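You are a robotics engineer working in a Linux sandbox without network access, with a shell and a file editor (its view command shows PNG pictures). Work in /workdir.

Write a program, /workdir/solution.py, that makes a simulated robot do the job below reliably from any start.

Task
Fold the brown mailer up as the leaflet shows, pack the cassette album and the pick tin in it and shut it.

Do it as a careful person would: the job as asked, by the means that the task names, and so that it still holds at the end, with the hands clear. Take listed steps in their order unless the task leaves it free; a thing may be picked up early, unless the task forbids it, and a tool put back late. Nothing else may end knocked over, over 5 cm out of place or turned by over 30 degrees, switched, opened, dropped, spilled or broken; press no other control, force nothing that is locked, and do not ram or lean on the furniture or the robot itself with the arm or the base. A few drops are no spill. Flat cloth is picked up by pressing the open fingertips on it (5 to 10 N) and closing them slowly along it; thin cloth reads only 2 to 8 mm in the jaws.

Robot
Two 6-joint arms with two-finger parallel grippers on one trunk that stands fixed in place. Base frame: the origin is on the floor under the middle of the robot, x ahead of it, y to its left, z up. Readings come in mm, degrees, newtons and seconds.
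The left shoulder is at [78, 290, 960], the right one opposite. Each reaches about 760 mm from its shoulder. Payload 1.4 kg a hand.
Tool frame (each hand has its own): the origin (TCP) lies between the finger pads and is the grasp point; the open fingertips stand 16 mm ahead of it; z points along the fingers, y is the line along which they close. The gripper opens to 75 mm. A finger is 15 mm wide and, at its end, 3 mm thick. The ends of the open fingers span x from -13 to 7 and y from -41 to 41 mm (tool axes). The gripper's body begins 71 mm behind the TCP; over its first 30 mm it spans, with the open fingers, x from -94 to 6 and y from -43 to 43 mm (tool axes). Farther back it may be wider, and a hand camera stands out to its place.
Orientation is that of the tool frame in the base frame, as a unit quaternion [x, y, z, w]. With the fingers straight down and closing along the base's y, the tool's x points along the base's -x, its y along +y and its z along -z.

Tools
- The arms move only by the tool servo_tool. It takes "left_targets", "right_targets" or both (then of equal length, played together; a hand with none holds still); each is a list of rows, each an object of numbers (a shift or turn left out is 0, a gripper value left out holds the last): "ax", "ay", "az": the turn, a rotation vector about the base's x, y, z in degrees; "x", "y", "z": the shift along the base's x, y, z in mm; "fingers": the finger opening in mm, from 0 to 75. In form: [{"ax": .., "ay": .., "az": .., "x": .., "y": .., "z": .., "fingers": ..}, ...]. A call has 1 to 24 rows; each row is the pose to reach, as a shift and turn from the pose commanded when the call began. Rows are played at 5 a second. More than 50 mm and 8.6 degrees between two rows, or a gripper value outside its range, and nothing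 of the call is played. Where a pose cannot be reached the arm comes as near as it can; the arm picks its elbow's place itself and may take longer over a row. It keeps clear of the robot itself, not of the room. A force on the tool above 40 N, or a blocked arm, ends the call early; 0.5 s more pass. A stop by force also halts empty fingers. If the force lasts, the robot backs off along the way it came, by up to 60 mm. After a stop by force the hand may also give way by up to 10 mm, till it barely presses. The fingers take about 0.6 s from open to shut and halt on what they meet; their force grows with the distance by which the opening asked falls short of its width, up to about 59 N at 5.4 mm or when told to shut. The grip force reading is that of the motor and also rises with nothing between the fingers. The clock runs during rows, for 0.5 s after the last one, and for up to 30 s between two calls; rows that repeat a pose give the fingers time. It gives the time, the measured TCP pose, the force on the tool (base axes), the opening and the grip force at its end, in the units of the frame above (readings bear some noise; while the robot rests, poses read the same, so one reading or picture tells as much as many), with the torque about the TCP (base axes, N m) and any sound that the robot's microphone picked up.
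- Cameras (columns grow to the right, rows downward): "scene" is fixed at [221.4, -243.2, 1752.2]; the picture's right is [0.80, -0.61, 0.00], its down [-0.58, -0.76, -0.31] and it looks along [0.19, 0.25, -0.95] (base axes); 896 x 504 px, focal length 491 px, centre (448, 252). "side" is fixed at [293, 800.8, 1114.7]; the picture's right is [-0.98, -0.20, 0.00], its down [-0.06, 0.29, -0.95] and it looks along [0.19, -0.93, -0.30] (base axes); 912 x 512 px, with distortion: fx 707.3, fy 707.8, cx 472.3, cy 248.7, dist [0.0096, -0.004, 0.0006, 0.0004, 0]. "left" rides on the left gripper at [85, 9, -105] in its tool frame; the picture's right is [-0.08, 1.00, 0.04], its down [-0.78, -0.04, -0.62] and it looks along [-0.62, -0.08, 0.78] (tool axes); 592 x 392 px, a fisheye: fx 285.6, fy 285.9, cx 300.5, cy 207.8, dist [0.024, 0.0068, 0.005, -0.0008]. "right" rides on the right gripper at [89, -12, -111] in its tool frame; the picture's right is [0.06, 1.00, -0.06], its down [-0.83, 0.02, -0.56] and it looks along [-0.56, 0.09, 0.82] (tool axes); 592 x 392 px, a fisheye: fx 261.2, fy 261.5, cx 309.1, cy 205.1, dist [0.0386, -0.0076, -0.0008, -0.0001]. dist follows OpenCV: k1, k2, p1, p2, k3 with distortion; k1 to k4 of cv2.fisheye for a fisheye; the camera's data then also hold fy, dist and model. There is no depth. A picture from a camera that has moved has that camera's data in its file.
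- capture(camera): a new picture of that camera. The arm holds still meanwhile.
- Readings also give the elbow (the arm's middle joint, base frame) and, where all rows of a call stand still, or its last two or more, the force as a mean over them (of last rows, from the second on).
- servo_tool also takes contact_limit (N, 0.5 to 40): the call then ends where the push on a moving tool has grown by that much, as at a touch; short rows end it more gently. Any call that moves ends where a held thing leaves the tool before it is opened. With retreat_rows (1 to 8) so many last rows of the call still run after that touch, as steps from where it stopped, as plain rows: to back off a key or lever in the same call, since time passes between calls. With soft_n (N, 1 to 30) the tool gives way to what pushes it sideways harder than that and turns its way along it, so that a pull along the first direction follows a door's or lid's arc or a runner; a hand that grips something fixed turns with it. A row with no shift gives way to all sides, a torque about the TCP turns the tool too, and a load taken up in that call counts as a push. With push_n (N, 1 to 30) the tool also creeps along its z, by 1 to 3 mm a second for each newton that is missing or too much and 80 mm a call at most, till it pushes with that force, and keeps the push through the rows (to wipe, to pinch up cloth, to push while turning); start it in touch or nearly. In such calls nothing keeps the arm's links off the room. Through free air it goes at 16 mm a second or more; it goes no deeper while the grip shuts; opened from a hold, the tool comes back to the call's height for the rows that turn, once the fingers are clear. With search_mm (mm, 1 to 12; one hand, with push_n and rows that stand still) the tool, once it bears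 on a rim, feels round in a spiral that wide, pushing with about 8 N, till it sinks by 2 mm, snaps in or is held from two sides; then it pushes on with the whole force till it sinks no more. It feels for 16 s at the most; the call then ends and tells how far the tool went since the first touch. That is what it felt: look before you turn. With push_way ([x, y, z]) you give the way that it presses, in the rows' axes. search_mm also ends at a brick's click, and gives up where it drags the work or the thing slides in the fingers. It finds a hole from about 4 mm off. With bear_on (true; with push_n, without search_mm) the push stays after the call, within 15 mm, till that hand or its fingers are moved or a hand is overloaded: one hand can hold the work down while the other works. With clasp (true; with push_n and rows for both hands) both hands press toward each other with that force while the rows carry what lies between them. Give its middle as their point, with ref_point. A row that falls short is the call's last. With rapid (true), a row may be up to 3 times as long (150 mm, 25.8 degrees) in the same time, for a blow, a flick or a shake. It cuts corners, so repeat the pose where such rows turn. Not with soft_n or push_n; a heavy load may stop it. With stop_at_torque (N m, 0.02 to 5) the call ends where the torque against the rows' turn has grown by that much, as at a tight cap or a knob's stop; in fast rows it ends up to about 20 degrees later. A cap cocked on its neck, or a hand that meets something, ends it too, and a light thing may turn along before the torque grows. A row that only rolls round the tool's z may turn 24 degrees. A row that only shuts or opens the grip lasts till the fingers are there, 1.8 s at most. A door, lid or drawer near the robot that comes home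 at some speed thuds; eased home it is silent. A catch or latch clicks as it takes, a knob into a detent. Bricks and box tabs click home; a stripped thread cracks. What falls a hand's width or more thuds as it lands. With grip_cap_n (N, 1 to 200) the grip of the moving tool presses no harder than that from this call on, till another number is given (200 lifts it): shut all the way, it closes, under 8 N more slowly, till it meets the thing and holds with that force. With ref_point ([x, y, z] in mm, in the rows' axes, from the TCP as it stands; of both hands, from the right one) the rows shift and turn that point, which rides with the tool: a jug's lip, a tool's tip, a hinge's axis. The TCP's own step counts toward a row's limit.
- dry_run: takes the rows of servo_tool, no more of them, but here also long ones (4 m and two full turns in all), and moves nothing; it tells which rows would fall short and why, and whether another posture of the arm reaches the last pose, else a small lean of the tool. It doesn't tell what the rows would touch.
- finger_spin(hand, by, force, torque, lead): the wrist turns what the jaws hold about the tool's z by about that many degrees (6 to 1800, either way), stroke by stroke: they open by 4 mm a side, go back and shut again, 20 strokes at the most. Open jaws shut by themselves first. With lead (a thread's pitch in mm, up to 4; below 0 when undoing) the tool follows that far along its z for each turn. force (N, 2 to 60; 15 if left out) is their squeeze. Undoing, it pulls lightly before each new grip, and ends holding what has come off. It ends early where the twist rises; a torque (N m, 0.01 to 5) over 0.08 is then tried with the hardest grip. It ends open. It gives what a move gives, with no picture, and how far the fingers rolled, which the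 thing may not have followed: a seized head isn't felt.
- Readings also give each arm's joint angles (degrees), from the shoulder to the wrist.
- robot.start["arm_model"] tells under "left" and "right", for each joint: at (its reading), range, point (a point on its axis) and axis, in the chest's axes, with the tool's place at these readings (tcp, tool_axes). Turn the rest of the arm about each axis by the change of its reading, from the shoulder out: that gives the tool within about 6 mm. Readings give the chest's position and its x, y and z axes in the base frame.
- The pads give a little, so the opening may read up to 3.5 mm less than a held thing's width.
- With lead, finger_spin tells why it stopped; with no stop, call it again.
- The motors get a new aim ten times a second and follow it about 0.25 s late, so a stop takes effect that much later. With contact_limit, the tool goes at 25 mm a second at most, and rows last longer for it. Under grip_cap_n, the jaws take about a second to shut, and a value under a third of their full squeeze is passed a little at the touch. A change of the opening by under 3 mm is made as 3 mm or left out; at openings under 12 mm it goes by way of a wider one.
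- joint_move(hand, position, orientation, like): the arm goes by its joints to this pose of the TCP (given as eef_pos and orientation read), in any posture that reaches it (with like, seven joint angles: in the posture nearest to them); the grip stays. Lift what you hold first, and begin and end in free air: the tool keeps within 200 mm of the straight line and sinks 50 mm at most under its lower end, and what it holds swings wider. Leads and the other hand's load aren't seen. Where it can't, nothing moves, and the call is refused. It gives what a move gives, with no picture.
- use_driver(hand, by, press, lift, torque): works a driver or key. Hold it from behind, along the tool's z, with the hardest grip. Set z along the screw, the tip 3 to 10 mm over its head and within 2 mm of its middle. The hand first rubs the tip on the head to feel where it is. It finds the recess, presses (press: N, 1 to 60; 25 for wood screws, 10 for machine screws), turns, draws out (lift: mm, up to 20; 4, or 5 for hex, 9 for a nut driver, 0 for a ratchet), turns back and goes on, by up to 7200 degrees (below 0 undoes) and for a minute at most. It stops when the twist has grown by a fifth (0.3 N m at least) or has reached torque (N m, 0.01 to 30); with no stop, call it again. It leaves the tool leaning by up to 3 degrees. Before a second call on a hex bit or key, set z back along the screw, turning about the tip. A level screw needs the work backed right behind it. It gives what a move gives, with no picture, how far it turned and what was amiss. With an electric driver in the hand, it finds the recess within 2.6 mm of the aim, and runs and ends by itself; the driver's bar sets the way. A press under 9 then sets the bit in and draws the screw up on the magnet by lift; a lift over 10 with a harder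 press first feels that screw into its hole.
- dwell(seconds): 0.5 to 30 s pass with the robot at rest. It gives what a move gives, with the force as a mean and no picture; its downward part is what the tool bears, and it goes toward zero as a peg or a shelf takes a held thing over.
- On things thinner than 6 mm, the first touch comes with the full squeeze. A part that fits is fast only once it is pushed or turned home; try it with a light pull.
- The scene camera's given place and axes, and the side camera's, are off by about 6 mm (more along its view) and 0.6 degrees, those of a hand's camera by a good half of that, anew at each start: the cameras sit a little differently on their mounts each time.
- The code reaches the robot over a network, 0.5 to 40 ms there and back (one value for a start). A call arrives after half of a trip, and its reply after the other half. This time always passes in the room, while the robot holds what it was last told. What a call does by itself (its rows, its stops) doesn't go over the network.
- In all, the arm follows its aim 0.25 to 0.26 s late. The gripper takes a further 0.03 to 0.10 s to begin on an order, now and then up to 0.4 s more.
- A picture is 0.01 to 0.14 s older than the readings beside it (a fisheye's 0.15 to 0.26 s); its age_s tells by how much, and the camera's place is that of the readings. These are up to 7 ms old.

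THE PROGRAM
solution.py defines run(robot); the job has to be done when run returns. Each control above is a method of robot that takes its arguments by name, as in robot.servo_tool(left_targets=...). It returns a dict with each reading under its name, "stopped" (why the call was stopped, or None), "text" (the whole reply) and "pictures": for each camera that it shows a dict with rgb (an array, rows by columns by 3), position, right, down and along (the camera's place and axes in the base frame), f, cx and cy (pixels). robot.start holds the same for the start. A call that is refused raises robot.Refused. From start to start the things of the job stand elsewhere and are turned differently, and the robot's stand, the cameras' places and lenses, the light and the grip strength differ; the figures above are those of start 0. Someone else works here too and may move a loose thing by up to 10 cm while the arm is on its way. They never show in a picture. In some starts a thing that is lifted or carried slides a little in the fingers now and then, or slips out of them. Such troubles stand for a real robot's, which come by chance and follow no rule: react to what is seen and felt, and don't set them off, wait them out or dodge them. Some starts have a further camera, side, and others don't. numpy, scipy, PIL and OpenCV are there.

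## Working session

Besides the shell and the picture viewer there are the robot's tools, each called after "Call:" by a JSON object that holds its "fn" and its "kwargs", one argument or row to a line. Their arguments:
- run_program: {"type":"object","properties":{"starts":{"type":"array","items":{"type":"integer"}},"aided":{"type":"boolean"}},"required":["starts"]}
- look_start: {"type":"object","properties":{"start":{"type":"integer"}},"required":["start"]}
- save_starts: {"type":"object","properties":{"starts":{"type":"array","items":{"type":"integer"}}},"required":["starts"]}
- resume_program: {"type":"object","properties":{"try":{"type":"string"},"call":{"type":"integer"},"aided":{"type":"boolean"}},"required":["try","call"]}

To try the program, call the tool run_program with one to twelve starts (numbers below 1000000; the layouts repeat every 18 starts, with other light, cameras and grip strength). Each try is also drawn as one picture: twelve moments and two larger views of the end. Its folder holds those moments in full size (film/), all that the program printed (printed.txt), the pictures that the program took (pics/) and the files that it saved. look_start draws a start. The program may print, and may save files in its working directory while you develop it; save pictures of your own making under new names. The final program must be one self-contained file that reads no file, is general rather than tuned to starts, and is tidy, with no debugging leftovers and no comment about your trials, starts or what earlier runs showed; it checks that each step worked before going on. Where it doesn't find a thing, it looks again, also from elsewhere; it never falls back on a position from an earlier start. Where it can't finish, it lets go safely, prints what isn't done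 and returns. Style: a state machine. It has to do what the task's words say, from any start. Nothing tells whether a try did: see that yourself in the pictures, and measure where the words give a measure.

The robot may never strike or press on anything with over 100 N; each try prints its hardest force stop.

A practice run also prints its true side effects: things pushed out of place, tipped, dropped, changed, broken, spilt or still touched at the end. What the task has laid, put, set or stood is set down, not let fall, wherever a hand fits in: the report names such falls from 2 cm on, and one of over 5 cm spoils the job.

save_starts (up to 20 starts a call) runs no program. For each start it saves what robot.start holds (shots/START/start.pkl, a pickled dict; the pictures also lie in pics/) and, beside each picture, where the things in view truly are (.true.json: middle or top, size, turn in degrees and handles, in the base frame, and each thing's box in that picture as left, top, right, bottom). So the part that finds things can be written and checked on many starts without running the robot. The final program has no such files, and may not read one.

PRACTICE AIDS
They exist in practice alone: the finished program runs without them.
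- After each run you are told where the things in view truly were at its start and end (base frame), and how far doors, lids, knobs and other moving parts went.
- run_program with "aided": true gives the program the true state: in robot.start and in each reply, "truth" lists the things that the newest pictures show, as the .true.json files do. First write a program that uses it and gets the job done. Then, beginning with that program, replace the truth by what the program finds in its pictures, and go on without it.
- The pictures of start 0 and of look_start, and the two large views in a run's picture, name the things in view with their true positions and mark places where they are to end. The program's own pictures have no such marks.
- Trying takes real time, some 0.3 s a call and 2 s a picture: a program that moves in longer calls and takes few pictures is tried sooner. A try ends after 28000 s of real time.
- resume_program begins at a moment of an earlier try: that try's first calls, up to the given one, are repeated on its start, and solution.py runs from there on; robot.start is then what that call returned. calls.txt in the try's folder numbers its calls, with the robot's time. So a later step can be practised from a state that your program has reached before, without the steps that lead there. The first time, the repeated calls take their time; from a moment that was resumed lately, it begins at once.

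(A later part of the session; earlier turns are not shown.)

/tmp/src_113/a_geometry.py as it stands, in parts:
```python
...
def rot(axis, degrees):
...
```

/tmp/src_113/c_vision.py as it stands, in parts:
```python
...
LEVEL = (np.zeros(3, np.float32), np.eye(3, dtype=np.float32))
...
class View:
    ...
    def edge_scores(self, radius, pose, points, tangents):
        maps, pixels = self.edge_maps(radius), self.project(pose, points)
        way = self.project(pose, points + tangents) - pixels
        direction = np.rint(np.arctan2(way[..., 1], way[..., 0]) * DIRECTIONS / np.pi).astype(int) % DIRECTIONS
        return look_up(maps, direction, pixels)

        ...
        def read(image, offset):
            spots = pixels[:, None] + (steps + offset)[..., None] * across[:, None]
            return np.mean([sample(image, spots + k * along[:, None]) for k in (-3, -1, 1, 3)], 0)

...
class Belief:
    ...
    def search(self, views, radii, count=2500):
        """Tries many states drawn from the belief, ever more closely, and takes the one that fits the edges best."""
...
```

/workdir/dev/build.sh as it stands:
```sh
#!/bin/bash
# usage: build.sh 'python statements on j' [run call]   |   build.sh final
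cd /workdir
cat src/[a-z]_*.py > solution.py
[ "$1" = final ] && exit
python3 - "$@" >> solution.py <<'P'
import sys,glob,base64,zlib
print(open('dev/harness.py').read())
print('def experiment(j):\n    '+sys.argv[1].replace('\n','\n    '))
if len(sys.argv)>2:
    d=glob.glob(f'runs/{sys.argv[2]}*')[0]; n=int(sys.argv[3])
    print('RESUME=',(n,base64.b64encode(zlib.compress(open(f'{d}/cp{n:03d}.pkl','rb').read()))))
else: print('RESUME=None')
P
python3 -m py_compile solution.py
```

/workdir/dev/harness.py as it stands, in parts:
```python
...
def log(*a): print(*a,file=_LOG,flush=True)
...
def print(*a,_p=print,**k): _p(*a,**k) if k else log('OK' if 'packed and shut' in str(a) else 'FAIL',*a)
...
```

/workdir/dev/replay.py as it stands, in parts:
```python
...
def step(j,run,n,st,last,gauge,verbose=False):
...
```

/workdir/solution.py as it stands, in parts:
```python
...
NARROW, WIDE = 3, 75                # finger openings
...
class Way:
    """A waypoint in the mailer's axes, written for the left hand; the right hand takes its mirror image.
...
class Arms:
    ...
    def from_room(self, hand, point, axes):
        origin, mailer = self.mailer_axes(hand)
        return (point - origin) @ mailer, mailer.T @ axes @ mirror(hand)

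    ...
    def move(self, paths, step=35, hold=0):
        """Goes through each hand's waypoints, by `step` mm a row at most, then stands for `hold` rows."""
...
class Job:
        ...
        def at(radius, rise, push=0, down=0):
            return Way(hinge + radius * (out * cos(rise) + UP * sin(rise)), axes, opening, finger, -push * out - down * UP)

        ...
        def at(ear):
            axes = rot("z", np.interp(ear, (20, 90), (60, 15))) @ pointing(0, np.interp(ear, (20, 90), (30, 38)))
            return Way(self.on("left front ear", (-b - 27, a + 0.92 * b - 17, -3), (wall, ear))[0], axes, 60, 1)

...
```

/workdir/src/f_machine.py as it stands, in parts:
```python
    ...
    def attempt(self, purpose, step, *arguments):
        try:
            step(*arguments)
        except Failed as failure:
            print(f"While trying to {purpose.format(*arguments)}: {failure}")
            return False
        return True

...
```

```bash
cd /workdir && grep -n '"tuck": (89, 3)' src/e_job.py && cat > dev/lk.py <<'P'
import glob,re,sys
for d in sorted(sum((glob.glob(f'runs/{r}_start*') for r in sys.argv[1:]),[])):
    L=open(d+'/log.txt').read().split('\n'); cur={}; on=False; out=[]; click=0
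    for l in L:
        m=re.search(r'bm=\[(\d+),(-?\d+),\d+\](-?\d+)/(\d+)',l)
        if m: cur['bm']=list(map(int,m.groups()))
        for k,v in re.findall(r' (\w+)=(-?\d+)',l): cur[k]=int(v)
        if 'STATE LOCK_SIDE right' in l and not on and not out: on=True; b0=cur['bm']; out.append(f"B{cur['B']} lbe{cur['lbe']} {see}"); continue
        if ' SEE ' in l or ' VIS ' in l: see=re.search(r'e\([^)]*\)',l)[0]
        if on and 'STATE' in l: on=False
        if on:
            click+=l.count('click')
            if re.search('hold_ear.* g2 ',l): out.append(re.search(r'e\([^)]*\)',l)[0]+f"{cur['bm'][2]-b0[2]}/{cur['bm'][3]}")
            if 'tuck_side' in l: out.append(f"{cur['bm'][2]-b0[2]}/{cur['bm'][3]}"); last=f"d({cur['bm'][0]-b0[0]},{cur['bm'][1]-b0[1]})"
    if out: print(d[5:],' '.join(out),last,'OK' if click>=2 else '---- FAIL')
P
python3 dev/lk.py 103 108 113 116
```

```text
797:        self.check({"lid": (90, 4), "tuck": (89, 3)}, 7)
103_start37 B63 lbe85 e(6 1 1) e(-8 2 -2)1/0 e(1 1 2)1/0 -2/0 -2/0 -2/0 d(-9,6) OK
103_start38 B64 lbe86 e(5 -2 0) e(-5 3 -3)1/0 e(3 1 2)1/0 -1/0 -1/0 -1/0 d(-2,6) OK
103_start40 B63 lbe84 e(3 0 0) e(-7 2 -4)1/0 e(2 0 2)0/0 -2/0 -2/0 -2/0 d(-5,5) OK
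103_start41 B65 lbe84 e(3 1 0) e(-2 1 -1)1/1 e(3 0 2)1/0 -1/0 -1/0 -1/0 d(-2,5) OK
103_start42 B67 lbe85 e(2 -3 -1) e(-2 1 -1)0/1 e(2 1 2)0/0 -2/0 -2/0 -2/0 d(-1,3) OK
103_start44 B66 lbe84 e(1 0 0) e(-4 1 -2)1/0 e(3 0 1)1/0 -1/0 -1/0 -2/0 d(-4,5) OK
103_start45 B66 lbe86 e(6 0 1) e(-5 3 -2)2/0 e(3 0 1)1/0 0/0 -1/0 -1/0 d(-4,4) OK
103_start46 B65 lbe83 e(1 1 1) e(-5 2 -3)2/0 e(3 -1 2)1/1 1/0 0/0 0/0 d(-2,0) OK
103_start49 B65 lbe85 e(3 0 0) e(1 0 -1)1/0 e(5 1 0)0/0 -2/0 -3/0 -3/0 d(-1,4) OK
103_start50 B66 lbe88 e(4 0 0) e(-7 3 -3)1/0 e(1 1 1)1/0 0/0 0/0 -1/0 d(-5,5) OK
103_start53 B66 lbe84 e(5 -2 0) e(-7 3 -3)1/0 e(-1 0 1)1/0 -1/0 -1/0 -2/0 d(-9,5) OK
108_start22 B63 lbe84 e(5 0 0) e(-8 3 -4)1/0 e(1 0 1)1/0 0/0 0/0 -1/0 d(-7,4) OK
108_start23 B64 lbe85 e(1 -1 0) e(-4 2 -3)2/1 e(2 1 1)1/0 0/0 0/0 -1/0 d(-1,5) OK
108_start26 B63 lbe84 e(4 0 0) e(-6 2 -3)1/0 e(3 0 2)0/0 -1/0 -1/0 -1/0 d(-6,5) OK
108_start28 B65 lbe83 e(-1 1 0) e(-2 1 1)1/0 e(4 1 3)0/1 0/0 0/0 -1/0 d(0,2) OK
108_start32 B63 lbe86 e(3 0 0) e(-6 2 -3)2/0 e(1 0 1)1/0 0/0 0/0 -1/0 d(-5,4) OK
108_start35 B66 lbe83 e(5 -1 0) e(-8 3 -4)2/0 e(1 1 2)2/0 0/0 0/0 0/0 d(-6,4) OK
108_start36 B65 lbe85 e(3 0 0) e(-4 1 -3)1/0 e(2 -1 1)1/0 -2/0 -2/0 -2/0 d(-6,3) OK
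108_start39 B65 lbe84 e(3 -3 0) e(-4 1 -3)1/0 e(3 0 1)0/0 -2/0 -2/0 -2/0 d(-2,3) OK
108_start43 B63 lbe86 e(7 -2 0) e(-3 0 -2)0/0 e(4 -1 2)-1/0 -3/0 -3/0 -3/0 d(-2,4) OK
108_start47 B66 lbe85 e(1 -2 0) e(-1 2 -2)1/0 e(4 1 2)1/0 -1/0 -1/0 -2/0 d(0,6) OK
108_start51 B67 lbe84 e(2 1 -1) e(-6 1 -7)1/0 e(4 0 0)0/0 -3/0 -3/0 -3/0 d(-1,3) OK
108_start52 B67 lbe85 e(6 0 0) e(-6 2 -4)0/0 e(1 1 1)1/0 -1/0 -2/0 -2/0 d(-5,4) OK
113_start55 B67 lbe85 e(6 1 0) e(-6 4 -3)1/0 e(1 1 1)1/0 0/0 -1/0 -1/0 d(-4,4) OK
113_start56 B66 lbe85 e(4 -1 0) e(-4 2 -3)1/0 e(3 1 2)0/0 -4/0 -4/0 -4/0 d(-4,6) ---- FAIL
113_start57 B63 lbe84 e(0 -3 -1) e(-3 0 -2)0/0 e(3 -2 2)-1/0 -2/0 -2/0 -2/0 d(-1,2) OK
113_start59 B67 lbe84 e(4 -1 0) e(-2 2 0)1/0 e(2 1 2)1/0 0/0 0/0 -1/0 d(1,5) OK
113_start60 B64 lbe84 e(-1 -2 0) e(-1 0 1)1/1 e(2 1 2)1/0 -1/0 -1/0 -2/0 d(0,3) OK
113_start63 B65 lbe85 e(5 0 1) e(-3 2 -1)1/0 e(3 0 3)0/1 -1/0 -2/1 -2/1 d(-5,2) ---- FAIL
113_start64 B65 lbe83 e(1 -1 0) e(-6 3 -3)2/0 e(3 0 1)1/0 1/0 1/0 2/0 d(2,1) ---- FAIL
113_start65 B65 lbe85 e(4 -2 0) e(-2 1 -3)0/0 e(5 -1 1)-1/0 -3/0 -3/0 -3/0 d(0,4) OK
113_start66 B66 lbe84 e(-1 0 0) e(-7 3 -2)2/0 e(0 1 2)2/0 1/0 1/0 0/0 d(-6,2) OK
113_start67 B66 lbe84 e(0 1 0) e(-5 1 -2)1/0 e(2 1 1)1/0 -1/0 -1/0 -2/0 d(-5,6) OK
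113_start68 B63 lbe87 e(5 2 0) e(-8 2 -3)1/0 e(0 1 2)1/0 -1/0 -1/0 -1/0 d(-7,3) OK
113_start71 B63 lbe84 e(5 -1 1) e(-9 4 -5)3/0 e(0 1 1)3/0 1/0 1/0 1/0 d(-6,3) OK
116_start72 B67 lbe85 e(3 -1 0) e(-3 3 0)0/0 e(2 2 2)1/0 -1/0 -1/0 -1/0 d(-4,5) OK
116_start73 B63 lbe85 e(6 0 1) e(-6 2 -1)1/0 e(2 1 3)1/0 -1/0 -1/0 -1/0 d(-8,5) OK
116_start74 B66 lbe88 e(7 1 0) e(-2 2 -1)0/1 e(5 0 1)0/0 -2/0 -2/0 -2/0 d(0,5) OK
116_start75 B67 lbe84 e(4 1 0) e(-2 2 -2)-1/0 e(4 1 1)-1/0 -2/0 -3/0 -3/0 d(0,5) OK
116_start76 B66 lbe84 e(3 -2 0) e(-6 1 -3)1/0 e(3 -1 2)0/0 -2/0 -2/0 -2/0 d(-5,3) OK
116_start77 B65 lbe86 e(4 1 0) e(-5 2 -2)2/0 e(3 1 2)1/1 1/0 1/0 0/0 d(0,4) OK
116_start78 B64 lbe84 e(2 0 0) e(-4 0 -2)0/1 e(1 0 1)-6/4 -8/0 -6/0 -3/0 d(-2,8) ---- FAIL
116_start79 B66 lbe85 e(7 2 0) e(-4 2 -1)1/0 e(4 0 3)0/0 -1/0 -1/0 -1/0 d(-3,5) OK
116_start80 B67 lbe84 e(5 -1 0) e(-4 3 -2)1/0 e(2 2 3)1/0 -1/0 -1/0 -1/0 d(-5,5) OK
116_start81 B65 lbe83 e(3 1 0) e(-1 0 1)0/0 e(3 -1 5)-1/1 -3/1 -3/1 -3/1 d(-4,2) ---- FAIL
116_start82 B66 lbe82 e(1 3 1) e(-4 2 -3)2/0 e(3 1 2)2/0 1/0 1/0 1/0 d(0,3) OK
116_start83 B63 lbe85 e(4 -1 -1) e(-4 3 -3)1/0 e(3 0 2)0/0 -3/0 -3/0 -3/0 d(-2,6) OK
```

```bash
cd /workdir && cat src/c_vision.py
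```

```text
# ---------------------------------------------------------------- pictures

DIRECTIONS = 8
MODES = 14
LEVEL = (np.zeros(3, np.float32), np.eye(3, dtype=np.float32))
FINGER_APEX = np.array([5.6, 1.6, 14.3])
FINGER = np.array([(6, 0, 15), (6, 3, 15), (-13, 0, 15), (6, 0, -58), (6, 28, -58), (-35, 0, -66), (-35, 28, -66)])
PALM = np.array([(x, y, z) for x in (-94, -10) for y in (-50, 0, 50) for z in (-62, -150)])
SHAPE = ["place", "table", "size"] + FOLDS
PLAY = np.array([0.12, 0.12, 0.15, 0.25, 0.25, 0.25])       # of the joints, in degrees


def sample(image, pixels):
    pixels = np.asarray(pixels, np.float32)
    return cv2.remap(image, pixels[..., 0], pixels[..., 1], cv2.INTER_LINEAR, borderValue=0)


def look_up(maps, layers, pixels):
    column, row = np.moveaxis(np.clip(np.rint(pixels), 0, np.array(maps.shape[:0:-1]) - 1).astype(int), -1, 0)
    return maps[layers, row, column]


class View:
    """One picture with its lens. For a camera on a hand, the arm's joint readings are given, and whether it is loaded."""

    def __init__(self, camera, picture, joints=None, loaded=False):
        self.camera, self.lens, self.joints = camera, picture, joints
        self.play = PLAY * (3 if loaded else 1)
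        self.name = f"view {id(self)}"
        self.eye = np.array(picture["position"], float)
        self.axes = frame(picture["along"], picture["right"])
        if joints is not None:
            tcp, axes = forward(SIDE[camera], joints)[:2]
            self.eye, self.axes = (self.eye - tcp) @ axes, axes.T @ self.axes
        rgb = cv2.GaussianBlur(picture["rgb"].astype(np.float32), (0, 0), 0.7)
        self.colour = np.log(rgb + 6) @ np.float32([[0.4, 2, 0], [0.45, -2, -1.5], [0.15, 0, 1.5]])
        self.colour[..., 1:] = cv2.GaussianBlur(self.colour[..., 1:], (0, 0), 1.0)
        light = cv2.morphologyEx(rgb.max(2), cv2.MORPH_CLOSE, np.ones((9, 9)))
        self.bright = cv2.erode((light > 0.35 * np.percentile(light, 75)).astype(np.float32), np.ones((5, 5)))
        self.free, self.maps = np.ones_like(self.bright), {}

    @cached_property
    def lit(self):
        """Where the picture is bright enough and free of the robot."""
        return self.bright * self.free

    def mounted(self, values):
        """Where the camera truly sits on its mount."""
        mount = values[self.camera + " camera"]
        return self.eye + self.axes @ mount[:3], self.axes @ turn(mount[3:])

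    def hide_hand(self, values, opening):
        """Leaves the camera's own hand out of the picture."""
        for corners in (PALM, *((FINGER + [0, opening / 2, 0]) * [1, s, 1] for s in (-1, 1))):
            cv2.fillConvexPoly(self.free, cv2.convexHull(self.project(self.mounted(values), corners).astype(np.int32)), 0)

    def hide_balls(self, values, middles, radii):
        """Leaves what lies behind these balls out of the picture."""
        pose = self.pose(values)
        for pixel, radius in zip(self.project(pose, middles), radii * self.lens["f"] / cdist(middles, [pose[0]])[:, 0]):
            cv2.circle(self.free, pixel.astype(int).tolist(), int(radius), 0, -1)

    def pose(self, values):
        """Where the camera truly is in the room."""
        eye, axes = self.mounted(values)
        if self.joints is None:
            return eye, axes
        tcp, tool = true_pose(self.camera, self.joints + values.get(self.name, 0), values)
        return tcp + tool @ eye, tool @ axes

    def project(self, pose, points):
        x, y, z = np.moveaxis((points - pose[0]) @ pose[1], -1, 0)
        lens, k = self.lens, self.lens.get("dist")
        if lens.get("model") == "fisheye":
            radius = np.hypot(x, y) + 1e-9
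            angle = np.arctan2(radius, z)
            scale = angle * np.polyval([k[3], k[2], k[1], k[0], 1], np.minimum(angle, 1.5) ** 2) / radius
            x, y = x * scale, y * scale
        else:
            x, y = x / np.maximum(z, 1), y / np.maximum(z, 1)
            if k is not None:
                r = np.minimum(x * x + y * y, 2)
                scale = np.polyval([k[4], k[1], k[0], 1], r)
                x, y = (x * scale + 2 * k[2] * x * y + k[3] * (r + 2 * x * x),
                        y * scale + 2 * k[3] * x * y + k[2] * (r + 2 * y * y))
        return np.stack([lens["f"] * x + lens["cx"], lens.get("fy", lens["f"]) * y + lens["cy"]], -1)

    def edge_maps(self, radius):
        """For each direction: how much more edge there is within the radius than round about."""
        if radius not in self.maps:
            gx, gy = (cv2.Sobel(self.colour, cv2.CV_32F, i, 1 - i, scale=1 / 8) for i in (1, 0))
            angles = np.arange(DIRECTIONS, dtype=np.float32) * 180 / DIRECTIONS
            slopes = [np.linalg.norm(gx * cos(angle) + gy * sin(angle), axis=2) for angle in angles]
            disc = cv2.getStructuringElement(cv2.MORPH_ELLIPSE, (2 * radius + 1,) * 2)
            self.maps[radius] = np.zeros((DIRECTIONS, *self.lit.shape), np.float32)
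            for i, along in enumerate(slopes):
                edge = np.maximum(slopes[i - DIRECTIONS // 2] - 1.5 * along - 0.006, 0)
                edge = cv2.GaussianBlur(cv2.dilate(edge / (edge + 0.03) * self.lit, disc), (0, 0), 0.5 + radius / 2)
                self.maps[radius][i, 1:-1, 1:-1] = (edge - cv2.blur(edge, (31 + 4 * radius,) * 2) * self.lit)[1:-1, 1:-1]
        return self.maps[radius]

    def edge_scores(self, radius, pose, points, tangents):
        maps, pixels = self.edge_maps(radius), self.project(pose, points)
        way = self.project(pose, points + tangents) - pixels
        direction = np.rint(np.arctan2(way[..., 1], way[..., 0]) * DIRECTIONS / np.pi).astype(int) % DIRECTIONS
        return look_up(maps, direction, pixels)

    @cached_property
    def paint(self):
        """How much more orange, teal, dark and cool each pixel is than those round about."""
        light, red, blue = np.moveaxis(self.colour, -1, 0)
        small = median_filter(self.colour[4::8, 4::8, :2], (13, 13, 1))
        ground = cv2.resize(small, light.shape[::-1])
        maps = np.clip([np.minimum(red - np.maximum(ground[..., 1], 0.6), -0.6 - blue) / 0.3,
                        np.minimum(-0.1 - red, 0.3 - blue) / 0.25, (ground[..., 0] - light - 0.4) / 0.4,
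                        (0.05 - red) / 0.25], 0, 1)
        maps = np.array([shade - cv2.blur(shade, (121, 121)) for shade in maps])
        return np.pad(maps[:, 1:-1, 1:-1], ((0, 0), (1, 1), (1, 1)))

    def block_scores(self, values, name, blocks, blur):
        """For each block: how well its edges, give or take so many millimetres, and how well its colours fit."""
        pose, (middle, halves) = self.pose(values), block_frame(blocks)
        eye = np.linalg.solve(np.swapaxes(halves, 1, 2), np.swapaxes(pose[0] - middle, 1, 2))[..., 0]
        radius = int(np.clip(blur * self.lens["f"] / np.linalg.norm(middle.mean(0) - pose[0]), 1, 8))
        points, along, one, other = block_edges(name)
        edges = self.edge_scores(radius, pose, middle + points @ halves, unit(along @ halves))
        spots, normals, colours = block_spots(name)
        colours = np.where((colours == DARK) & (blocks[:, 4:5] > 0), COOL, colours)
        paint = look_up(self.paint, colours, self.project(pose, middle + spots @ halves))
        areas = np.maximum(eye @ normals.T - 1, 0)
        return np.array([np.average(edges, 1, (np.maximum(eye @ one.T, eye @ other.T) > 1) + 1e-9), np.average(paint, 1, areas + 1e-9)])

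    def match(self, values, lines, reach):
        """Finds the mailer's lines within reach of where they should be: numbers, pixels, normals."""
        pose = self.pose(values)
        points, outward, normals, kinds, _ = lines
        pixels = self.project(pose, points)
        along = unit(self.project(pose, points + np.cross(normals, outward)) - pixels)
        across = along[:, ::-1] * [1, -1]
        scale = ((self.project(pose, points + outward) - pixels) * across).sum(1)
        across *= np.sign(scale)[:, None]
        half = np.abs(((self.project(pose, points + normals * CARD / 2) - pixels) * across).sum(1))
        dark = np.where(kinds == CUT, (((pose[0] - points) * outward).sum(1) > 0) & (half > 0.3), kinds != BEND)
        half = np.where(kinds == CUT, half, 2 * np.abs(scale) * (kinds != BEND))[:, None]
        steps = np.arange(-reach - 1, reach + 1.5, 0.5)

        def read(image, offset):
            spots = pixels[:, None] + (steps + offset)[..., None] * across[:, None]
            return np.mean([sample(image, spots + k * along[:, None]) for k in (-3, -1, 1, 3)], 0)

        inside, outside = read(self.colour, -half - 1.5), read(self.colour, half + 1.5)
        middle = (read(self.colour, -half / 2) + read(self.colour, half / 2))[..., 0] / 2
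        ridge = np.minimum(inside, outside)[..., 0] * 0.6 + (inside + outside)[..., 0] * 0.2 - middle
        step = np.linalg.norm(read(self.colour, half + 1) - read(self.colour, half - 1), axis=2) - 0.03
        strength = np.where(dark[:, None], ridge, step)
        liking = np.maximum(strength, 0) * np.exp(-0.7 * (steps / reach) ** 2)
        peaks = (strength[:, 1:-1] >= strength[:, :-2]) & (strength[:, 1:-1] > strength[:, 2:])
        i, k = np.arange(len(points)), (liking[:, 1:-1] * peaks).argmax(1) + 1
        before, best, after = strength[i, k - 1], strength[i, k], strength[i, k + 1]
        offset = steps[k] + 0.25 * (before - after) / (before - 2 * best + after - 1e-9)
        good = peaks[i, k - 1] & (best > 0.025) & (read(self.lit, 0 * half)[i, k] > 0.99)
        good &= (kinds != UNSEEN) & ~hidden_by_mailer(values, pose[0], points)
        if good.any():
            tint = inside[i, k, 1:]
            good &= np.linalg.norm(tint - np.median(tint[good], 0), axis=1) < 0.35
        return i[good], (pixels + across * offset[:, None])[good], across[good]

    def fingertips(self, opening):
        """The pixels of the two fingertips, which stand dark against the card."""
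        light = cv2.resize(self.colour[..., 0], None, fx=4, fy=4, interpolation=cv2.INTER_CUBIC)
        found = []
        for s in (-1, 1):
            apex = FINGER_APEX * [1, s, 1] + [0, s * opening / 2, 0]
            pixel, root = self.project((self.eye, self.axes), np.array([apex, apex - [5, 0, 15]]))
            left, top = (4 * pixel - 100).astype(int)
            patch = light[top:top + 240, left:left + 200]
            dark = patch < np.log(np.exp(np.percentile(patch, [4, 60])).mean())
            _, labels, stats, _ = cv2.connectedComponentsWithStats(dark.astype(np.uint8))
            spots = (np.argwhere(labels == 1 + stats[1:, 4].argmax())[:, ::-1] + [left, top] - 1.5) / 4
            height = spots @ unit(pixel - root)
            found.append(spots[height > height.max() - 1.5].mean(0))
        return np.array(found)


def evidence(values, views):
    """How much speaks for this state of the mailer: its lines in view count for it where they show, else against it."""
    points, outward, normals, kinds, _ = mailer_lines(values)
    points, tangents, total = points[kinds <= BEND], np.cross(normals, outward)[kinds <= BEND], 0
    for view in views:
        pose = view.pose(values)
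        pixels = view.project(pose, points)
        shown = ~hidden_by_mailer(values, pose[0], points) & (sample(view.lit, pixels[None])[0] > 0.99)
        crowd = np.maximum(1 - cdist(pixels[shown], pixels[shown]) / 3.5, 0).sum(1)
        total += ((view.edge_scores(1 if view.joints is None else 2, pose, points, tangents)[shown] - 0.25) / crowd).sum()
    return total


def top_contrast(values, view):
    """How much the brightness differs over the tray's top. A shut lid looks even, an open tray doesn't."""
    (a, b, h), (axes, origin) = values["size"], place_panels(values)[1]["base"]
    shares = np.linspace(-0.75, 0.75, 15)
    pixels = view.project(view.pose(values), origin + np.array([[(u * b, v * a, h) for u in shares] for v in shares]) @ axes.T)
    light = sample(view.colour[..., 0], pixels)[sample(view.free, pixels) > 0.99]
    return np.ptp(np.percentile(light, [15, 85])) if len(light) > 30 else np.inf


class Belief:
    """What is known of the arms, the cameras and the mailer: named values with their covariance."""

    def __init__(self):
        self.values, self.cov = {}, np.zeros((0, 0))
        self.random = np.random.default_rng(0)
        self.set("place", [375, 0, 0], [70, 100, 20])
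        self.set("table", 740, 12)
        self.set("size", USUAL_SIZE, [5, 4, 3])
        for name in FOLDS:
            self.set(name, 0, 0)
        self.set("scene camera", np.zeros(6), [6, 6, 12, 0.6, 0.6, 0.6])
        for hand in HANDS:
            self.set(hand + " camera", np.zeros(6), [4, 4, 6, 0.4, 0.4, 0.4])
            self.set(hand + " joints", [0] * 6 + [0, 0.25, 0, 0.6, 1, 0.4] + [0] * 6,
                     [0.8, 0.8, 0.8, 2.5, 2.5, 3] + [0, 0.2, 0.3, 0.5, 0.5, 0.5] + [10, 6, 5, 0.4, 0.5, 0])

    def __getitem__(self, name):
        value = self.values[name]
        return value[0] if len(value) == 1 else value

    def slots(self, *names):
        owners = np.array([name for name, value in self.values.items() for _ in value])
        return np.concatenate([np.flatnonzero(owners == name) for name in names])

    def drop(self, name):
        if name in self.values:
            slots = self.slots(name)
            self.cov = np.delete(np.delete(self.cov, slots, 0), slots, 1)
            del self.values[name]

    def set(self, name, value, spread):
        self.drop(name)
        self.values[name] = np.array(value, float, ndmin=1)
        self.cov = np.pad(self.cov, (0, len(self.values[name])))
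        self.doubt(name, spread)

    def doubt(self, name, spread):
        slots = self.slots(name)
        self.cov[slots, slots] += np.square(spread)

    def spread(self, name):
        return np.sqrt(np.diag(self.cov)[self.slots(name)])

    def moved(self, change):
        ends = np.cumsum([len(value) for value in self.values.values()])
        return {name: value + change[end - len(value):end] for (name, value), end in zip(self.values.items(), ends)}

    def slopes(self, function, names):
        """A function's value, and its derivatives by those of the named values that are in doubt."""
        value = function(self.values)
        slopes = np.zeros(value.shape + (len(self.cov),))
        for slot in self.slots(*names):
            if self.cov[slot, slot] > 0:
                slopes[..., slot] = (function(self.moved(0.01 * (np.arange(len(self.cov)) == slot))) - value) / 0.01
        return value, slopes

    def seen_from(self, view, points, slopes):
        """Points of the room and their derivatives, in a camera's axes."""
        names = [name for name in (view.camera + " camera", view.camera + " joints", view.name) if name in self.values]
        pose, pose_slopes = self.slopes(lambda values: np.vstack(view.pose(values)), names)
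        return ((points - pose[0]) @ pose[1:],
                pose[1:].T @ (slopes - pose_slopes[0]) + np.tensordot(points - pose[0], pose_slopes[1:], 1))

    def weigh(self, slopes, misses, noise, done):
        """The change that best explains the misses, outliers apart, and the covariance after it."""
        change = np.zeros(len(self.cov))
        for _ in range(5):
            weighted = slopes.T / (4 * (noise ** 2 + (misses - slopes @ change) ** 2))
            cov = np.linalg.solve(np.eye(len(change)) + self.cov @ (weighted @ slopes), self.cov)
            change = cov @ (weighted @ (misses + slopes @ done)) - done
        return change, (cov + cov.T) / 2

    def learn_fingertips(self, view, opening):
        def pixels(values):
            tips = np.array([(FINGER_APEX + [0, opening / 2, 0]) * [1, s, 1] for s in (-1, 1)])
            return view.project(view.mounted(values), tips).ravel()

        expected, slopes = self.slopes(pixels, [view.camera + " camera"])
        misses = view.fingertips(opening).ravel() - expected
        if np.abs(misses[:2] - misses[2:]).max() < 14:
            gain = self.cov @ slopes.T @ np.linalg.inv(slopes @ self.cov @ slopes.T + np.eye(4))
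            self.values, self.cov = self.moved(gain @ misses), self.cov - gain @ slopes @ self.cov

    def search(self, views, radii, count=2500):
        """Tries many states drawn from the belief, ever more closely, and takes the one that fits the edges best."""
        strengths, ways = np.linalg.eigh(self.cov)
        root = ways * np.sqrt(np.maximum(strengths, 0))
        _, outward, normals, kinds, _ = mailer_lines(self.values)
        points, point_slopes = self.slopes(lambda values: mailer_lines(values)[0], SHAPE)
        sights, angular = [], []
        for view in views:
            eye, axes = view.pose(self.values)
            use = (kinds <= BEND) & ~hidden_by_mailer(self.values, eye, points) & (unit(points - eye) @ axes[:, 2] > 0.4)
            seen, slopes = self.seen_from(view, points[use], point_slopes[use])
            sights.append((view, seen.astype(np.float32), slopes @ root, (np.cross(normals, outward)[use] @ axes).astype(np.float32)))
            angular.append(np.cross(slopes @ root, (seen / (seen ** 2).sum(1)[:, None])[..., None], axis=1) * view.lens["f"])
        angular = np.vstack(angular)
        modes = np.linalg.eigh(np.tensordot(angular, angular, ((0, 1), (0, 1))))[1][:, -MODES:]
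        sizes = np.sqrt(np.percentile(((angular @ modes) ** 2).sum(1), 95, axis=0)) + 1e-9
        draws = self.random.normal(size=(count, MODES)) * 1.2 * np.minimum(1, sizes / radii[0])
        for radius in np.repeat(radii, 2):
            draws[-1] = 0
            scores = sum(view.edge_scores(radius, LEVEL, seen + np.tensordot(draws, slopes @ modes, (1, 2)).astype(np.float32), tangents).sum(1)
                         for view, seen, slopes, tangents in sights)
            best = draws[np.argsort(0.15 * (draws ** 2).sum(1) - scores)[:30]]
            jitter = self.random.normal(size=(600, MODES)) * np.minimum(0.4, 0.6 * radius / sizes)
            draws = np.vstack([best, np.repeat(best, 20, 0) + jitter])
        change = root @ modes @ best[0]
        self.values = self.moved(change)
        return change

    def refine(self, views, reaches, done=0):
        """Fits all values to the lines in the views. Gives the numbers of the points that agree, view by view."""
        done = done + np.zeros(len(self.cov))
        for reach in reaches:
            lines = mailer_lines(self.values)
            points, point_slopes = self.slopes(lambda values: mailer_lines(values)[0], SHAPE)
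            slopes, misses, agreeing = [], [], []
            for view in views:
                numbers, pixels, across = view.match(self.values, lines, reach)
                seen, seen_slopes = self.seen_from(view, points[numbers], point_slopes[numbers])
                expected = view.project(LEVEL, seen)
                lens = ((view.project(LEVEL, seen[:, None] + 0.01 * np.eye(3)) - expected[:, None]) * across[:, None]).sum(2)
                slopes.append(np.einsum("ij,ijk->ik", lens / 0.01, seen_slopes))
                misses.append(((pixels - expected) * across).sum(1))
                agreeing.append(numbers[np.abs(misses[-1]) < 1.2])
            change, cov = self.weigh(np.vstack(slopes), np.concatenate(misses), max(0.6, reach / 5), done)
            self.values, done = self.moved(change), done + change
        self.cov = cov
        return agreeing

    def copy(self):
        other = Belief()
        other.values, other.cov = dict(self.values), self.cov.copy()
        return other

    def found_anew(self, view):
        """The belief after looking for the mailer all over the table, and how many of its points agree with the view."""
        trials = []
        for yaw in range(-36, 37, 18):
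            trial = self.copy()
            trial.set("place", self["place"] + [0, 0, yaw], [70, 100, 8])
            trials.append((trial, len(trial.refine([view], (5, 3, 2, 2), trial.search([view], (5, 3, 2), 6000))[0])))
        return max(trials, key=lambda pair: pair[1])

    def find_thing(self, name, views, blocks):
        """The block that fits a thing best, beginning from these, and how well its edges and its colours fit."""
        usual, lines = np.array(THINGS[name]), mailer_lines(self.values)[0]
        walls = KDTree(lines[np.abs(lines[:, 2] - self["table"] - self["size"][2]) < 8, :2])
        for blur in (9, 9, 6, 6, 4, 4, 2.5, 2.5, 1.5, 1.5):
            fits = np.hstack([sum(view.block_scores(self.values, name, batch, blur) for view in views)
                              for batch in np.array_split(blocks, len(blocks) // 4000 + 1)])
            scores = (2 * fits[0] + fits[1]) * (1 - 3 * ((blocks[:, 5:] / usual - 1) ** 2).sum(1) - blocks[:, 4] / 900)
            scores[walls.query(blocks[:, :2])[0] < 17] = -np.inf
            best, fit, blocks = blocks[scores.argmax()], fits[:, scores.argmax()], blocks[np.argsort(-scores)]
            cells = blocks[:, :5] // (2 * blur * np.array([1, 1, 1, 3, 1]))
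            kept = blocks[np.sort(np.unique(cells, axis=0, return_index=True)[1])[:int(10 * blur)]]
            jitter = self.random.normal(size=(30, *kept.shape)) * [blur / 1.5, blur / 1.5, 0, blur, 0, *(usual / 50)]
            blocks = np.vstack([kept, *(kept + jitter)])
        return best, fit

    def scatter(self, block, reach, count):
        """So many blocks like this one, whose first values differ from its by up to the reach."""
        return block + self.random.uniform(-1, 1, (count, 8)) * np.pad(reach, (0, 8 - len(reach)))

    def scan(self, views, names):
        """Tries these creases all along their course, and takes other angles for them if those fit clearly better."""
        keys, now = np.reshape(COURSES[names], (-1, len(names))), np.array([self[name] for name in names])
        step = 1.5 if names[0] in ("back", "lid") else 3
        course = np.vstack([np.linspace(a, b, int(np.abs(b - a).max() / step) + 1) for a, b in zip(keys, keys[1:])] + [now])
        scores = np.array([evidence({**self.values, **dict(zip(names, angles[:, None]))}, views) for angles in course])
        near = np.abs(course - now).max(1) < 3.5 * step
        rival, gain = self.copy(), scores[~near].max() - scores[near].max()
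        for name, angle in zip(names, course[~near][scores[~near].argmax()]):
            rival.set(name, angle, 2.5 * step)
        cov = rival.cov
        if -8 < gain < 2.5:
            rival.refine(views, (6, 3, 2))
            gain = evidence(rival.values, views) - scores[near].max() - 5
        if gain >= 2.5:
            self.values, self.cov = rival.values, cov
        return gain >= 2.5

    def track(self, views, courses=()):
        """Follows the mailer from where it should be, and checks these courses. Gives the evidence for the result."""
        riding = [view for view in views if view.joints is not None]
        for view in riding:
            self.set(view.name, np.zeros(6), view.play)
        for _ in range(3):
            before = self.cov
            self.refine(views, (6, 3, 2), self.search(views, (8, 4, 2)))
            after, self.cov = self.cov, before
            if not [names for names in courses if self.scan(views, names)]:
                self.cov = after
                break
        result = evidence(self.values, views)
        for view in riding:
            self.drop(view.name)
        return result
```

```bash
cd /workdir && cat src/a_geometry.py; dev/build.sh final; wc solution.py; awk 'length>140' solution.py | wc -l; python3 -m pyflakes solution.py 2>&1 | head
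```

```text
import re
from collections import Counter
from enum import Enum
from functools import cached_property, partial

import cv2
import numpy as np
from scipy.ndimage import median_filter
from scipy.spatial import KDTree
from scipy.spatial.distance import cdist
from scipy.spatial.transform import Rotation

HANDS = ("left", "right")
SIDE = {"left": 1, "right": -1}
OTHER = {"left": "right", "right": "left"}
UP = np.array([0.0, 0.0, 1.0])


class Failed(Exception):
    """A step did not have the effect that it should have."""


# ---------------------------------------------------------------- geometry

def sin(degrees):
    return np.sin(np.radians(degrees))


def cos(degrees):
    return np.cos(np.radians(degrees))


def atan(y, x):
    return np.degrees(np.arctan2(y, x))


def unit(v):
    v = np.asarray(v, float)
    return v / (np.linalg.norm(v, axis=-1, keepdims=True) + 1e-12)


def rot(axis, degrees):
    c, s = cos(degrees), sin(degrees)
    if axis == "x":
        return np.array([[1, 0, 0], [0, c, -s], [0, s, c]])
    if axis == "y":
        return np.array([[c, 0, s], [0, 1, 0], [-s, 0, c]])
    return np.array([[c, -s, 0], [s, c, 0], [0, 0, 1]])


def turn(vector):
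    """The matrix of a rotation vector in degrees."""
    return Rotation.from_rotvec(np.radians(vector)).as_matrix()


def turn_vector(matrix):
    return np.degrees(Rotation.from_matrix(matrix).as_rotvec())


def frame(z, x):
    """Axes with the given z, and an x as near as can be to the given one."""
    z = unit(z)
    x = unit(np.asarray(x, float) - z * np.dot(x, z))
    return np.column_stack([x, np.cross(z, x), z])


# ---------------------------------------------------------------- the arms

JOINT_RANGE = np.array([[-148, 173], [-88, 118], [2, 175], [-88, 88], [2, 178], [-118, 118]])
STIFFNESS = np.array([330, 350, 330, 17, 16, 10.0])             # N m per radian
FRICTION_LAG = np.array([0.15, 0.27, 0.27, 0.42, 0.45, 0.45])   # degrees
WORK_MIDDLE = np.array([380.0, 0, 780])
WRIST_TO_TCP = np.array([44, 0, 166.9])
UPPER_ARM, FOREARM, WRIST_LINK, ELBOW_BEND = 264.0, 252.24, 73.9, 13.76
FINGER_BALLS = [(0, 2, 9, 7), (-6, 4, -8, 12), (-16, 6, -36, 20)]
BODY_BALLS = [(x, y, -90, 32) for x in (-68, -18) for y in (-20, 20)] + [
    (-60, 0, -62, 26), (-44, 0, -130, 32), (88, 0, -112, 28), (40, 0, -132, 15)]


def forward(side, q):
    """TCP, tool axes, and each joint's point and axis."""
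    point, axes = np.array([60.0, side * 300, 960]), np.eye(3)
    chain = (("z", -side, 0, (20, 0, 0)), ("y", 1, 0, (0, 0, UPPER_ARM)), ("y", 1, 0, (-60, 0, 245)),
             ("y", 1, 0, (0, 0, WRIST_LINK)), ("x", -side, 90, (0, 0, 0)), ("z", -side, 0, WRIST_TO_TCP))
    points, spins = [], []
    for angle, (axis, sign, zero, link) in zip(q, chain):
        points.append(point)
        spins.append(sign * axes[:, "xyz".index(axis)])
        axes = axes @ rot(axis, sign * (angle - zero))
        point = point + axes @ link
    return point, axes, np.array(points), np.array(spins)


def inverse(side, tcp, axes):
    """Joint angles for a tool pose, and how far the nearest limit is."""
    wrist = tcp - axes @ WRIST_TO_TCP - [60, side * 300, 960]
    yaw = atan(wrist[1], wrist[0])
    rest = rot("z", -yaw) @ axes
    pitch = atan(rest[0, 2], rest[2, 2]) % 360
    rest = rot("y", -pitch) @ rest
    swing = atan(-rest[1, 2], rest[2, 2])
    rest = rot("x", -swing) @ rest
    out = np.hypot(wrist[0], wrist[1]) - 20 - WRIST_LINK * sin(pitch)
    up = wrist[2] - WRIST_LINK * cos(pitch)
    span = np.hypot(out, up)
    elbow = np.degrees(np.arccos(np.clip(
        (span ** 2 - UPPER_ARM ** 2 - FOREARM ** 2) / (2 * UPPER_ARM * FOREARM), -1, 1)))
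    shoulder = atan(out, up) - atan(FOREARM * sin(elbow), UPPER_ARM + FOREARM * cos(elbow))
    q = np.array([-side * yaw, shoulder, elbow + ELBOW_BEND, pitch - shoulder - elbow - ELBOW_BEND,
                  90 - side * swing, -side * atan(rest[1, 0], rest[0, 0])])
    return q, min(np.min(q - JOINT_RANGE[:, 0]), np.min(JOINT_RANGE[:, 1] - q), UPPER_ARM + FOREARM - span)


def levers(side, q, at):
    """How a point of the tool moves with each joint, in metres per radian."""
    tcp, axes, points, spins = forward(side, q)
    return np.cross(spins, tcp + axes @ at - points) / 1000


def beam_clearance(side, q):
    """How far camera, hand and wrist are from the beam that carries the arms."""
    tcp, axes, points, _ = forward(side, q)
    balls = np.array([tcp + axes @ [95, 0, -123], tcp + axes @ [-64, 0, -39], points[3], points[4]])
    beyond = np.maximum([balls[:, 0] - 135, np.abs(balls[:, 2] - 823) - 24], 0)
    return np.min(np.hypot(*beyond) - [42, 104, 82, 62])


def between(side, first, last, share):
    """Joint angles on the straight way of the TCP from one posture to another, and how far the nearest limit is."""
    start, end = forward(side, first)[0], forward(side, last)[0]
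    return inverse(side, start + share * (end - start), forward(side, first + share * (last - first))[1])


def joint_error(hand, q, values):
    """By how much the joints differ from their readings: an offset, and sag under the arm's weight."""
    error = values[hand + " joints"]
    return error[:6] - 5 * error[6:12] * levers(SIDE[hand], q, (0, 0, -100))[:, 2]


def true_pose(hand, readings, values):
    """Where the tool truly is at these joint readings."""
    shift, lean = values[hand + " joints"][12:15], turn(values[hand + " joints"][15:])
    tcp, axes = forward(SIDE[hand], readings + joint_error(hand, readings, values))[:2]
    return WORK_MIDDLE + shift + lean @ (tcp - WORK_MIDDLE), lean @ axes


def readings_for(hand, tcp, axes, values):
    """The joint readings at which the tool truly has this pose, and how far the nearest limit is."""
    shift, lean = values[hand + " joints"][12:15], turn(values[hand + " joints"][15:])
    q, margin = inverse(SIDE[hand], WORK_MIDDLE + (tcp - WORK_MIDDLE - shift) @ lean, lean.T @ axes)
    return q - joint_error(hand, q, values), min(margin, beam_clearance(SIDE[hand], q) / 2)


def hand_balls(hand, readings, opening, values, load=0):
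    """Middles and radii of balls that fill the fingers, the hand with its camera, the wrist, and a load so long."""
    tcp, axes = true_pose(hand, readings, values)
    read, _, points, spins = forward(SIDE[hand], readings)
    balls = np.array([(x, s * (opening / 2 + y), z, r) for x, y, z, r in FINGER_BALLS for s in (-1, 1)] + BODY_BALLS
                     + [(s * load / 4, 0, 15 + load / 12, load / 3) for s in (-1, 1) if load])
    wrist = tcp - read + [points[3], points[4], points[4] + 70 * spins[4], 0.75 * points[3] + 0.25 * points[2]]
    return np.vstack([tcp + balls[:, :3] @ axes.T, wrist]), np.append(balls[:, 3], [42, 38, 38, 40])


def room_between(middles, radii, others, other_radii=0):
    return (cdist(middles, others) - radii[:, None] - other_radii).min()
 1866 12100 98210 solution.py
2
python3.13: No module named pyflakes
```

```bash
cd /workdir && awk 'length>135 {print FILENAME": "FNR": "length": "$0}' src/*.py; python3 - <<'P'
import ast,re,collections
s=open('solution.py').read(); t=ast.parse(s)
words=collections.Counter(re.findall(r'[A-Za-z_]\w*',s))
for n in ast.walk(t):
    if isinstance(n,(ast.FunctionDef,ast.ClassDef)) and words[n.name]<2 and n.name.upper() not in words: print('unused def',n.name)
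    if isinstance(n,(ast.Import,ast.ImportFrom)):
        for a in n.names:
            if words[a.asname or a.name]<2: print('unused import',a.name)
for n in t.body:
    if isinstance(n,ast.Assign):
        for x in ast.walk(n.targets[0]):
            if isinstance(x,ast.Name) and words[x.id]<2: print('unused const',x.id)
for f in ast.walk(t):
    if isinstance(f,ast.FunctionDef):
        st={x.id for x in ast.walk(f) if isinstance(x,ast.Name) and isinstance(x.ctx,ast.Store)}|{a.arg for a in f.args.args}
        ld={x.id for x in ast.walk(f) if isinstance(x,ast.Name) and isinstance(x.ctx,ast.Load)}
        u=st-ld-{'_','self','a','b','h'}
        if u: print(f.name,u)
P
cat src/b_model.py | head -60
```

```text
src/c_vision.py: 133: 136:         return np.array([np.average(edges, 1, (np.maximum(eye @ one.T, eye @ other.T) > 1) + 1e-9), np.average(paint, 1, areas + 1e-9)])
src/c_vision.py: 312: 144:             scores = sum(view.edge_scores(radius, LEVEL, seen + np.tensordot(draws, slopes @ modes, (1, 2)).astype(np.float32), tangents).sum(1)
src/e_job.py: 171: 154:         self.arms.move({hand: [at(length, 0, 0, 4), at(length, 0, 4, 6), at(length, 0, push, 6), at(length, 0, push, 3), at(length, 0, push)]}, 3, hold=2)
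src/e_job.py: 561: 139:         choices = [(Way(*self.arms.from_room(hand, point, rot("z", block[3] + swing + half) @ axes), min(across + 35, WIDE)), across, cost)
unused def __getitem__


# ---------------------------------------------------------------- the mailer
# Its own axes: u from the front wall toward the lid, v to the left, z up from the table.

CARD = 3.0
RIM = 6.6
CUT, SLOT, BEND, CREASE, UNSEEN = range(5)      # kinds of line; a bend is a folded crease seen from outside


class Panel:
    """A panel of the flat blank. Its outline begins and ends on its crease."""

    def __init__(self, parent, outline, bare=()):
        self.parent = parent
        self.outline = np.array(outline, float)
        self.bare = bare
        along = unit(self.outline[-1] - self.outline[0])
        away = self.outline.mean(0) - self.outline[0]
        self.out = np.append(unit(away - along * (away @ along)), 0)
        self.axis = np.cross(self.out, UP)
        self.pivot = np.append((self.outline[0] + self.outline[-1]) / 2, CARD / 2)


def cut_blank(size):
    """The panels of a blank with this half length, half width and wall height."""
    a, b, h = size
    ear, top, wing = a - 3.3, b + h - 1, a - 11
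    ear_end, lid_end, rim, end = ear + 0.92 * b, top + 2 * b - 5, a + h + RIM, a + 2 * h + 2.5
    flap = 0.83 * h
    tuck = [(lid_end, wing - 2), (lid_end + 0.6 * flap, wing - 2), (lid_end + 0.88 * flap, wing - 7.5),
            (lid_end + flap, wing - 20)]
    panels = {
        "base": Panel(None, [(-b, a), (b, a), (b, -a), (-b, -a)], (0, 1, 2)),
        "front": Panel("base", [(-b, ear), (-top, ear), (-top, 12), (-top, -12), (-top, -ear), (-b, -ear)], (0, 2, 4)),
        "back": Panel("base", [(b, ear), (top, ear), (top, -ear), (b, -ear)], (0, 1, 2)),
        "lid": Panel("back", [(top, wing), (lid_end, wing), (lid_end, -wing), (top, -wing)], (0, 1, 2)),
        "tuck": Panel("lid", tuck + [(u, -v) for u, v in tuck[::-1]]),
    }
    ear_shape = np.array([(b + 3, ear), (b + 3, ear_end - 4), (b + 7, ear_end), (b + 0.68 * h, ear_end),
                          (top - 3.5, ear + 0.55 * b), (top - 2, ear)])
    wing_shape = np.array([(top + 3, wing), (top + 0.1 * h, wing + 0.26 * flap), (top + 0.25 * h, wing + 0.54 * flap),
                           (top + 0.49 * h, wing + 0.79 * flap), (top + 0.83 * h, wing + flap),
                           (lid_end - 0.45 * h, wing + flap), (lid_end - 0.14 * h, wing)])
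    outer_shape = np.array([(-b - 1.5, a), (-b - 1.5, a + h), (b + 1.5, a + h), (b + 1.5, a)])
    rim_shape = np.array([(2.5 - b, a + h), (2.5 - b, rim), (b - 2.5, rim), (b - 2.5, a + h)])
    inner_shape = np.array([(2.5 - b, rim), (5 - b, end), (12 - 0.52 * b, end), (0.52 * b - 12, end),
                            (b - 5, end), (b - 2.5, rim)])
    for hand, s in SIDE.items():
        panels[hand + " front ear"] = Panel("front", ear_shape * [-1, s])
        panels[hand + " back ear"] = Panel("back", ear_shape * [1, s])
        panels[hand + " wing"] = Panel("lid", wing_shape * [1, s])
        panels[hand + " outer"] = Panel("base", outer_shape * [1, s], (1,))
        panels[hand + " rim"] = Panel(hand + " outer", rim_shape * [1, s], (0, 1, 2))
        panels[hand + " inner"] = Panel(hand + " rim", inner_shape * [1, s], (1, 3))
    return panels


USUAL_SIZE = np.array([96.0, 59.0, 57.5])
USUAL_BLANK = cut_blank(USUAL_SIZE)
```

```bash
cd /workdir && head -3 src/a_geometry.py && python3 - <<'P'
from dev.ed import *
rep('''        return np.array([np.average(edges, 1, (np.maximum(eye @ one.T, eye @ other.T) > 1) + 1e-9), np.average(paint, 1, areas + 1e-9)])
''','''        shown = np.maximum(eye @ one.T, eye @ other.T) > 1
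        return np.array([np.average(edges, 1, shown + 1e-9), np.average(paint, 1, areas + 1e-9)])
''','c_vision.py')
rep('''            scores = sum(view.edge_scores(radius, LEVEL, seen + np.tensordot(draws, slopes @ modes, (1, 2)).astype(np.float32), tangents).sum(1)
                         for view, seen, slopes, tangents in sights)
''','''            scores = np.zeros(len(draws))
            for view, seen, slopes, tangents in sights:
                shifts = np.tensordot(draws, slopes @ modes, (1, 2)).astype(np.float32)
                scores += view.edge_scores(radius, LEVEL, seen + shifts, tangents).sum(1)
''','c_vision.py')
rep('''        self.arms.move({hand: [at(length, 0, 0, 4), at(length, 0, 4, 6), at(length, 0, push, 6), at(length, 0, push, 3), at(length, 0, push)]}, 3, hold=2)
''','''        self.arms.move({hand: [at(length, 0, *forces) for forces in ((0, 4), (4, 6), (push, 6), (push, 3), (push, 0))]}, 3, hold=2)
''')
rep('''        choices = [(Way(*self.arms.from_room(hand, point, rot("z", block[3] + swing + half) @ axes), min(across + 35, WIDE)), across, cost)
                   for swing, axes, across, cost in grips for half in (0, 180)]
''','''        choices = [(Way(*self.arms.from_room(hand, point, rot("z", yaw + swing) @ axes), min(across + 35, WIDE)), across, cost)
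                   for swing, axes, across, cost in grips for yaw in (block[3], block[3] + 180)]
''')
rep('''import re
from collections''','''"""Folds the mailer, packs the cassette album and the pick tin in it, and shuts it.

A model of the mailer, the arms and the cameras is fitted to the pictures after each step.
The state machine at the end picks the next step by what was seen, felt and heard.
"""
import re
from collections''','a_geometry.py')
rep('''        except Failed as failure:
            print(f"While''','''        except (Failed, *UNUSABLE_PICTURE) as failure:
            print(f"While''','f_machine.py')
rep('''# of the joints, in degrees
''','''# of the joints, in degrees
UNUSABLE_PICTURE = (ValueError, IndexError, cv2.error)      # what a fit raises where it has nothing to go by
''','c_vision.py')
P
dev/build.sh final && python3 -m py_compile solution.py && timeout 500 python3 -m dev.smoke 2>&1 | tail -5; grep -n "truth\|open(\|pickle" solution.py
```

```text
import re
from collections import Counter
from enum import Enum
While trying to get clear of the mailer and look at it: a move was stopped: force
While trying to withdraw the left hand: a move was stopped: force
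While trying to withdraw the right hand: a move was stopped: force
Could not get clear of the mailer and look at it. Not done: fold the tray, pack the cassette, pack the tin, shut the mailer.
107
```

```bash
cd /workdir && dev/build.sh final && python3 -m py_compile solution.py && head -8 solution.py && tail -5 solution.py && md5sum solution.py && rm -rf /tmp/src_119 && cp -r src /tmp/src_119
```

```text
"""Folds the mailer, packs the cassette album and the pick tin in it, and shuts it.

A model of the mailer, the arms and the cameras is fitted to the pictures after each step.
The state machine at the end picks the next step by what was seen, felt and heard.
"""
import re
from collections import Counter
from enum import Enum
TRIES = {State.HOOK_WING: 10, State.HOOK_SIDE: 8, State.PICK_UP: 10, State.FIND_THINGS: 10, State.RECOVER: 30}


def run(robot):
    Job(robot).run()
a7cfb872bb447a38f2ae5d965d5058fd  solution.py
```

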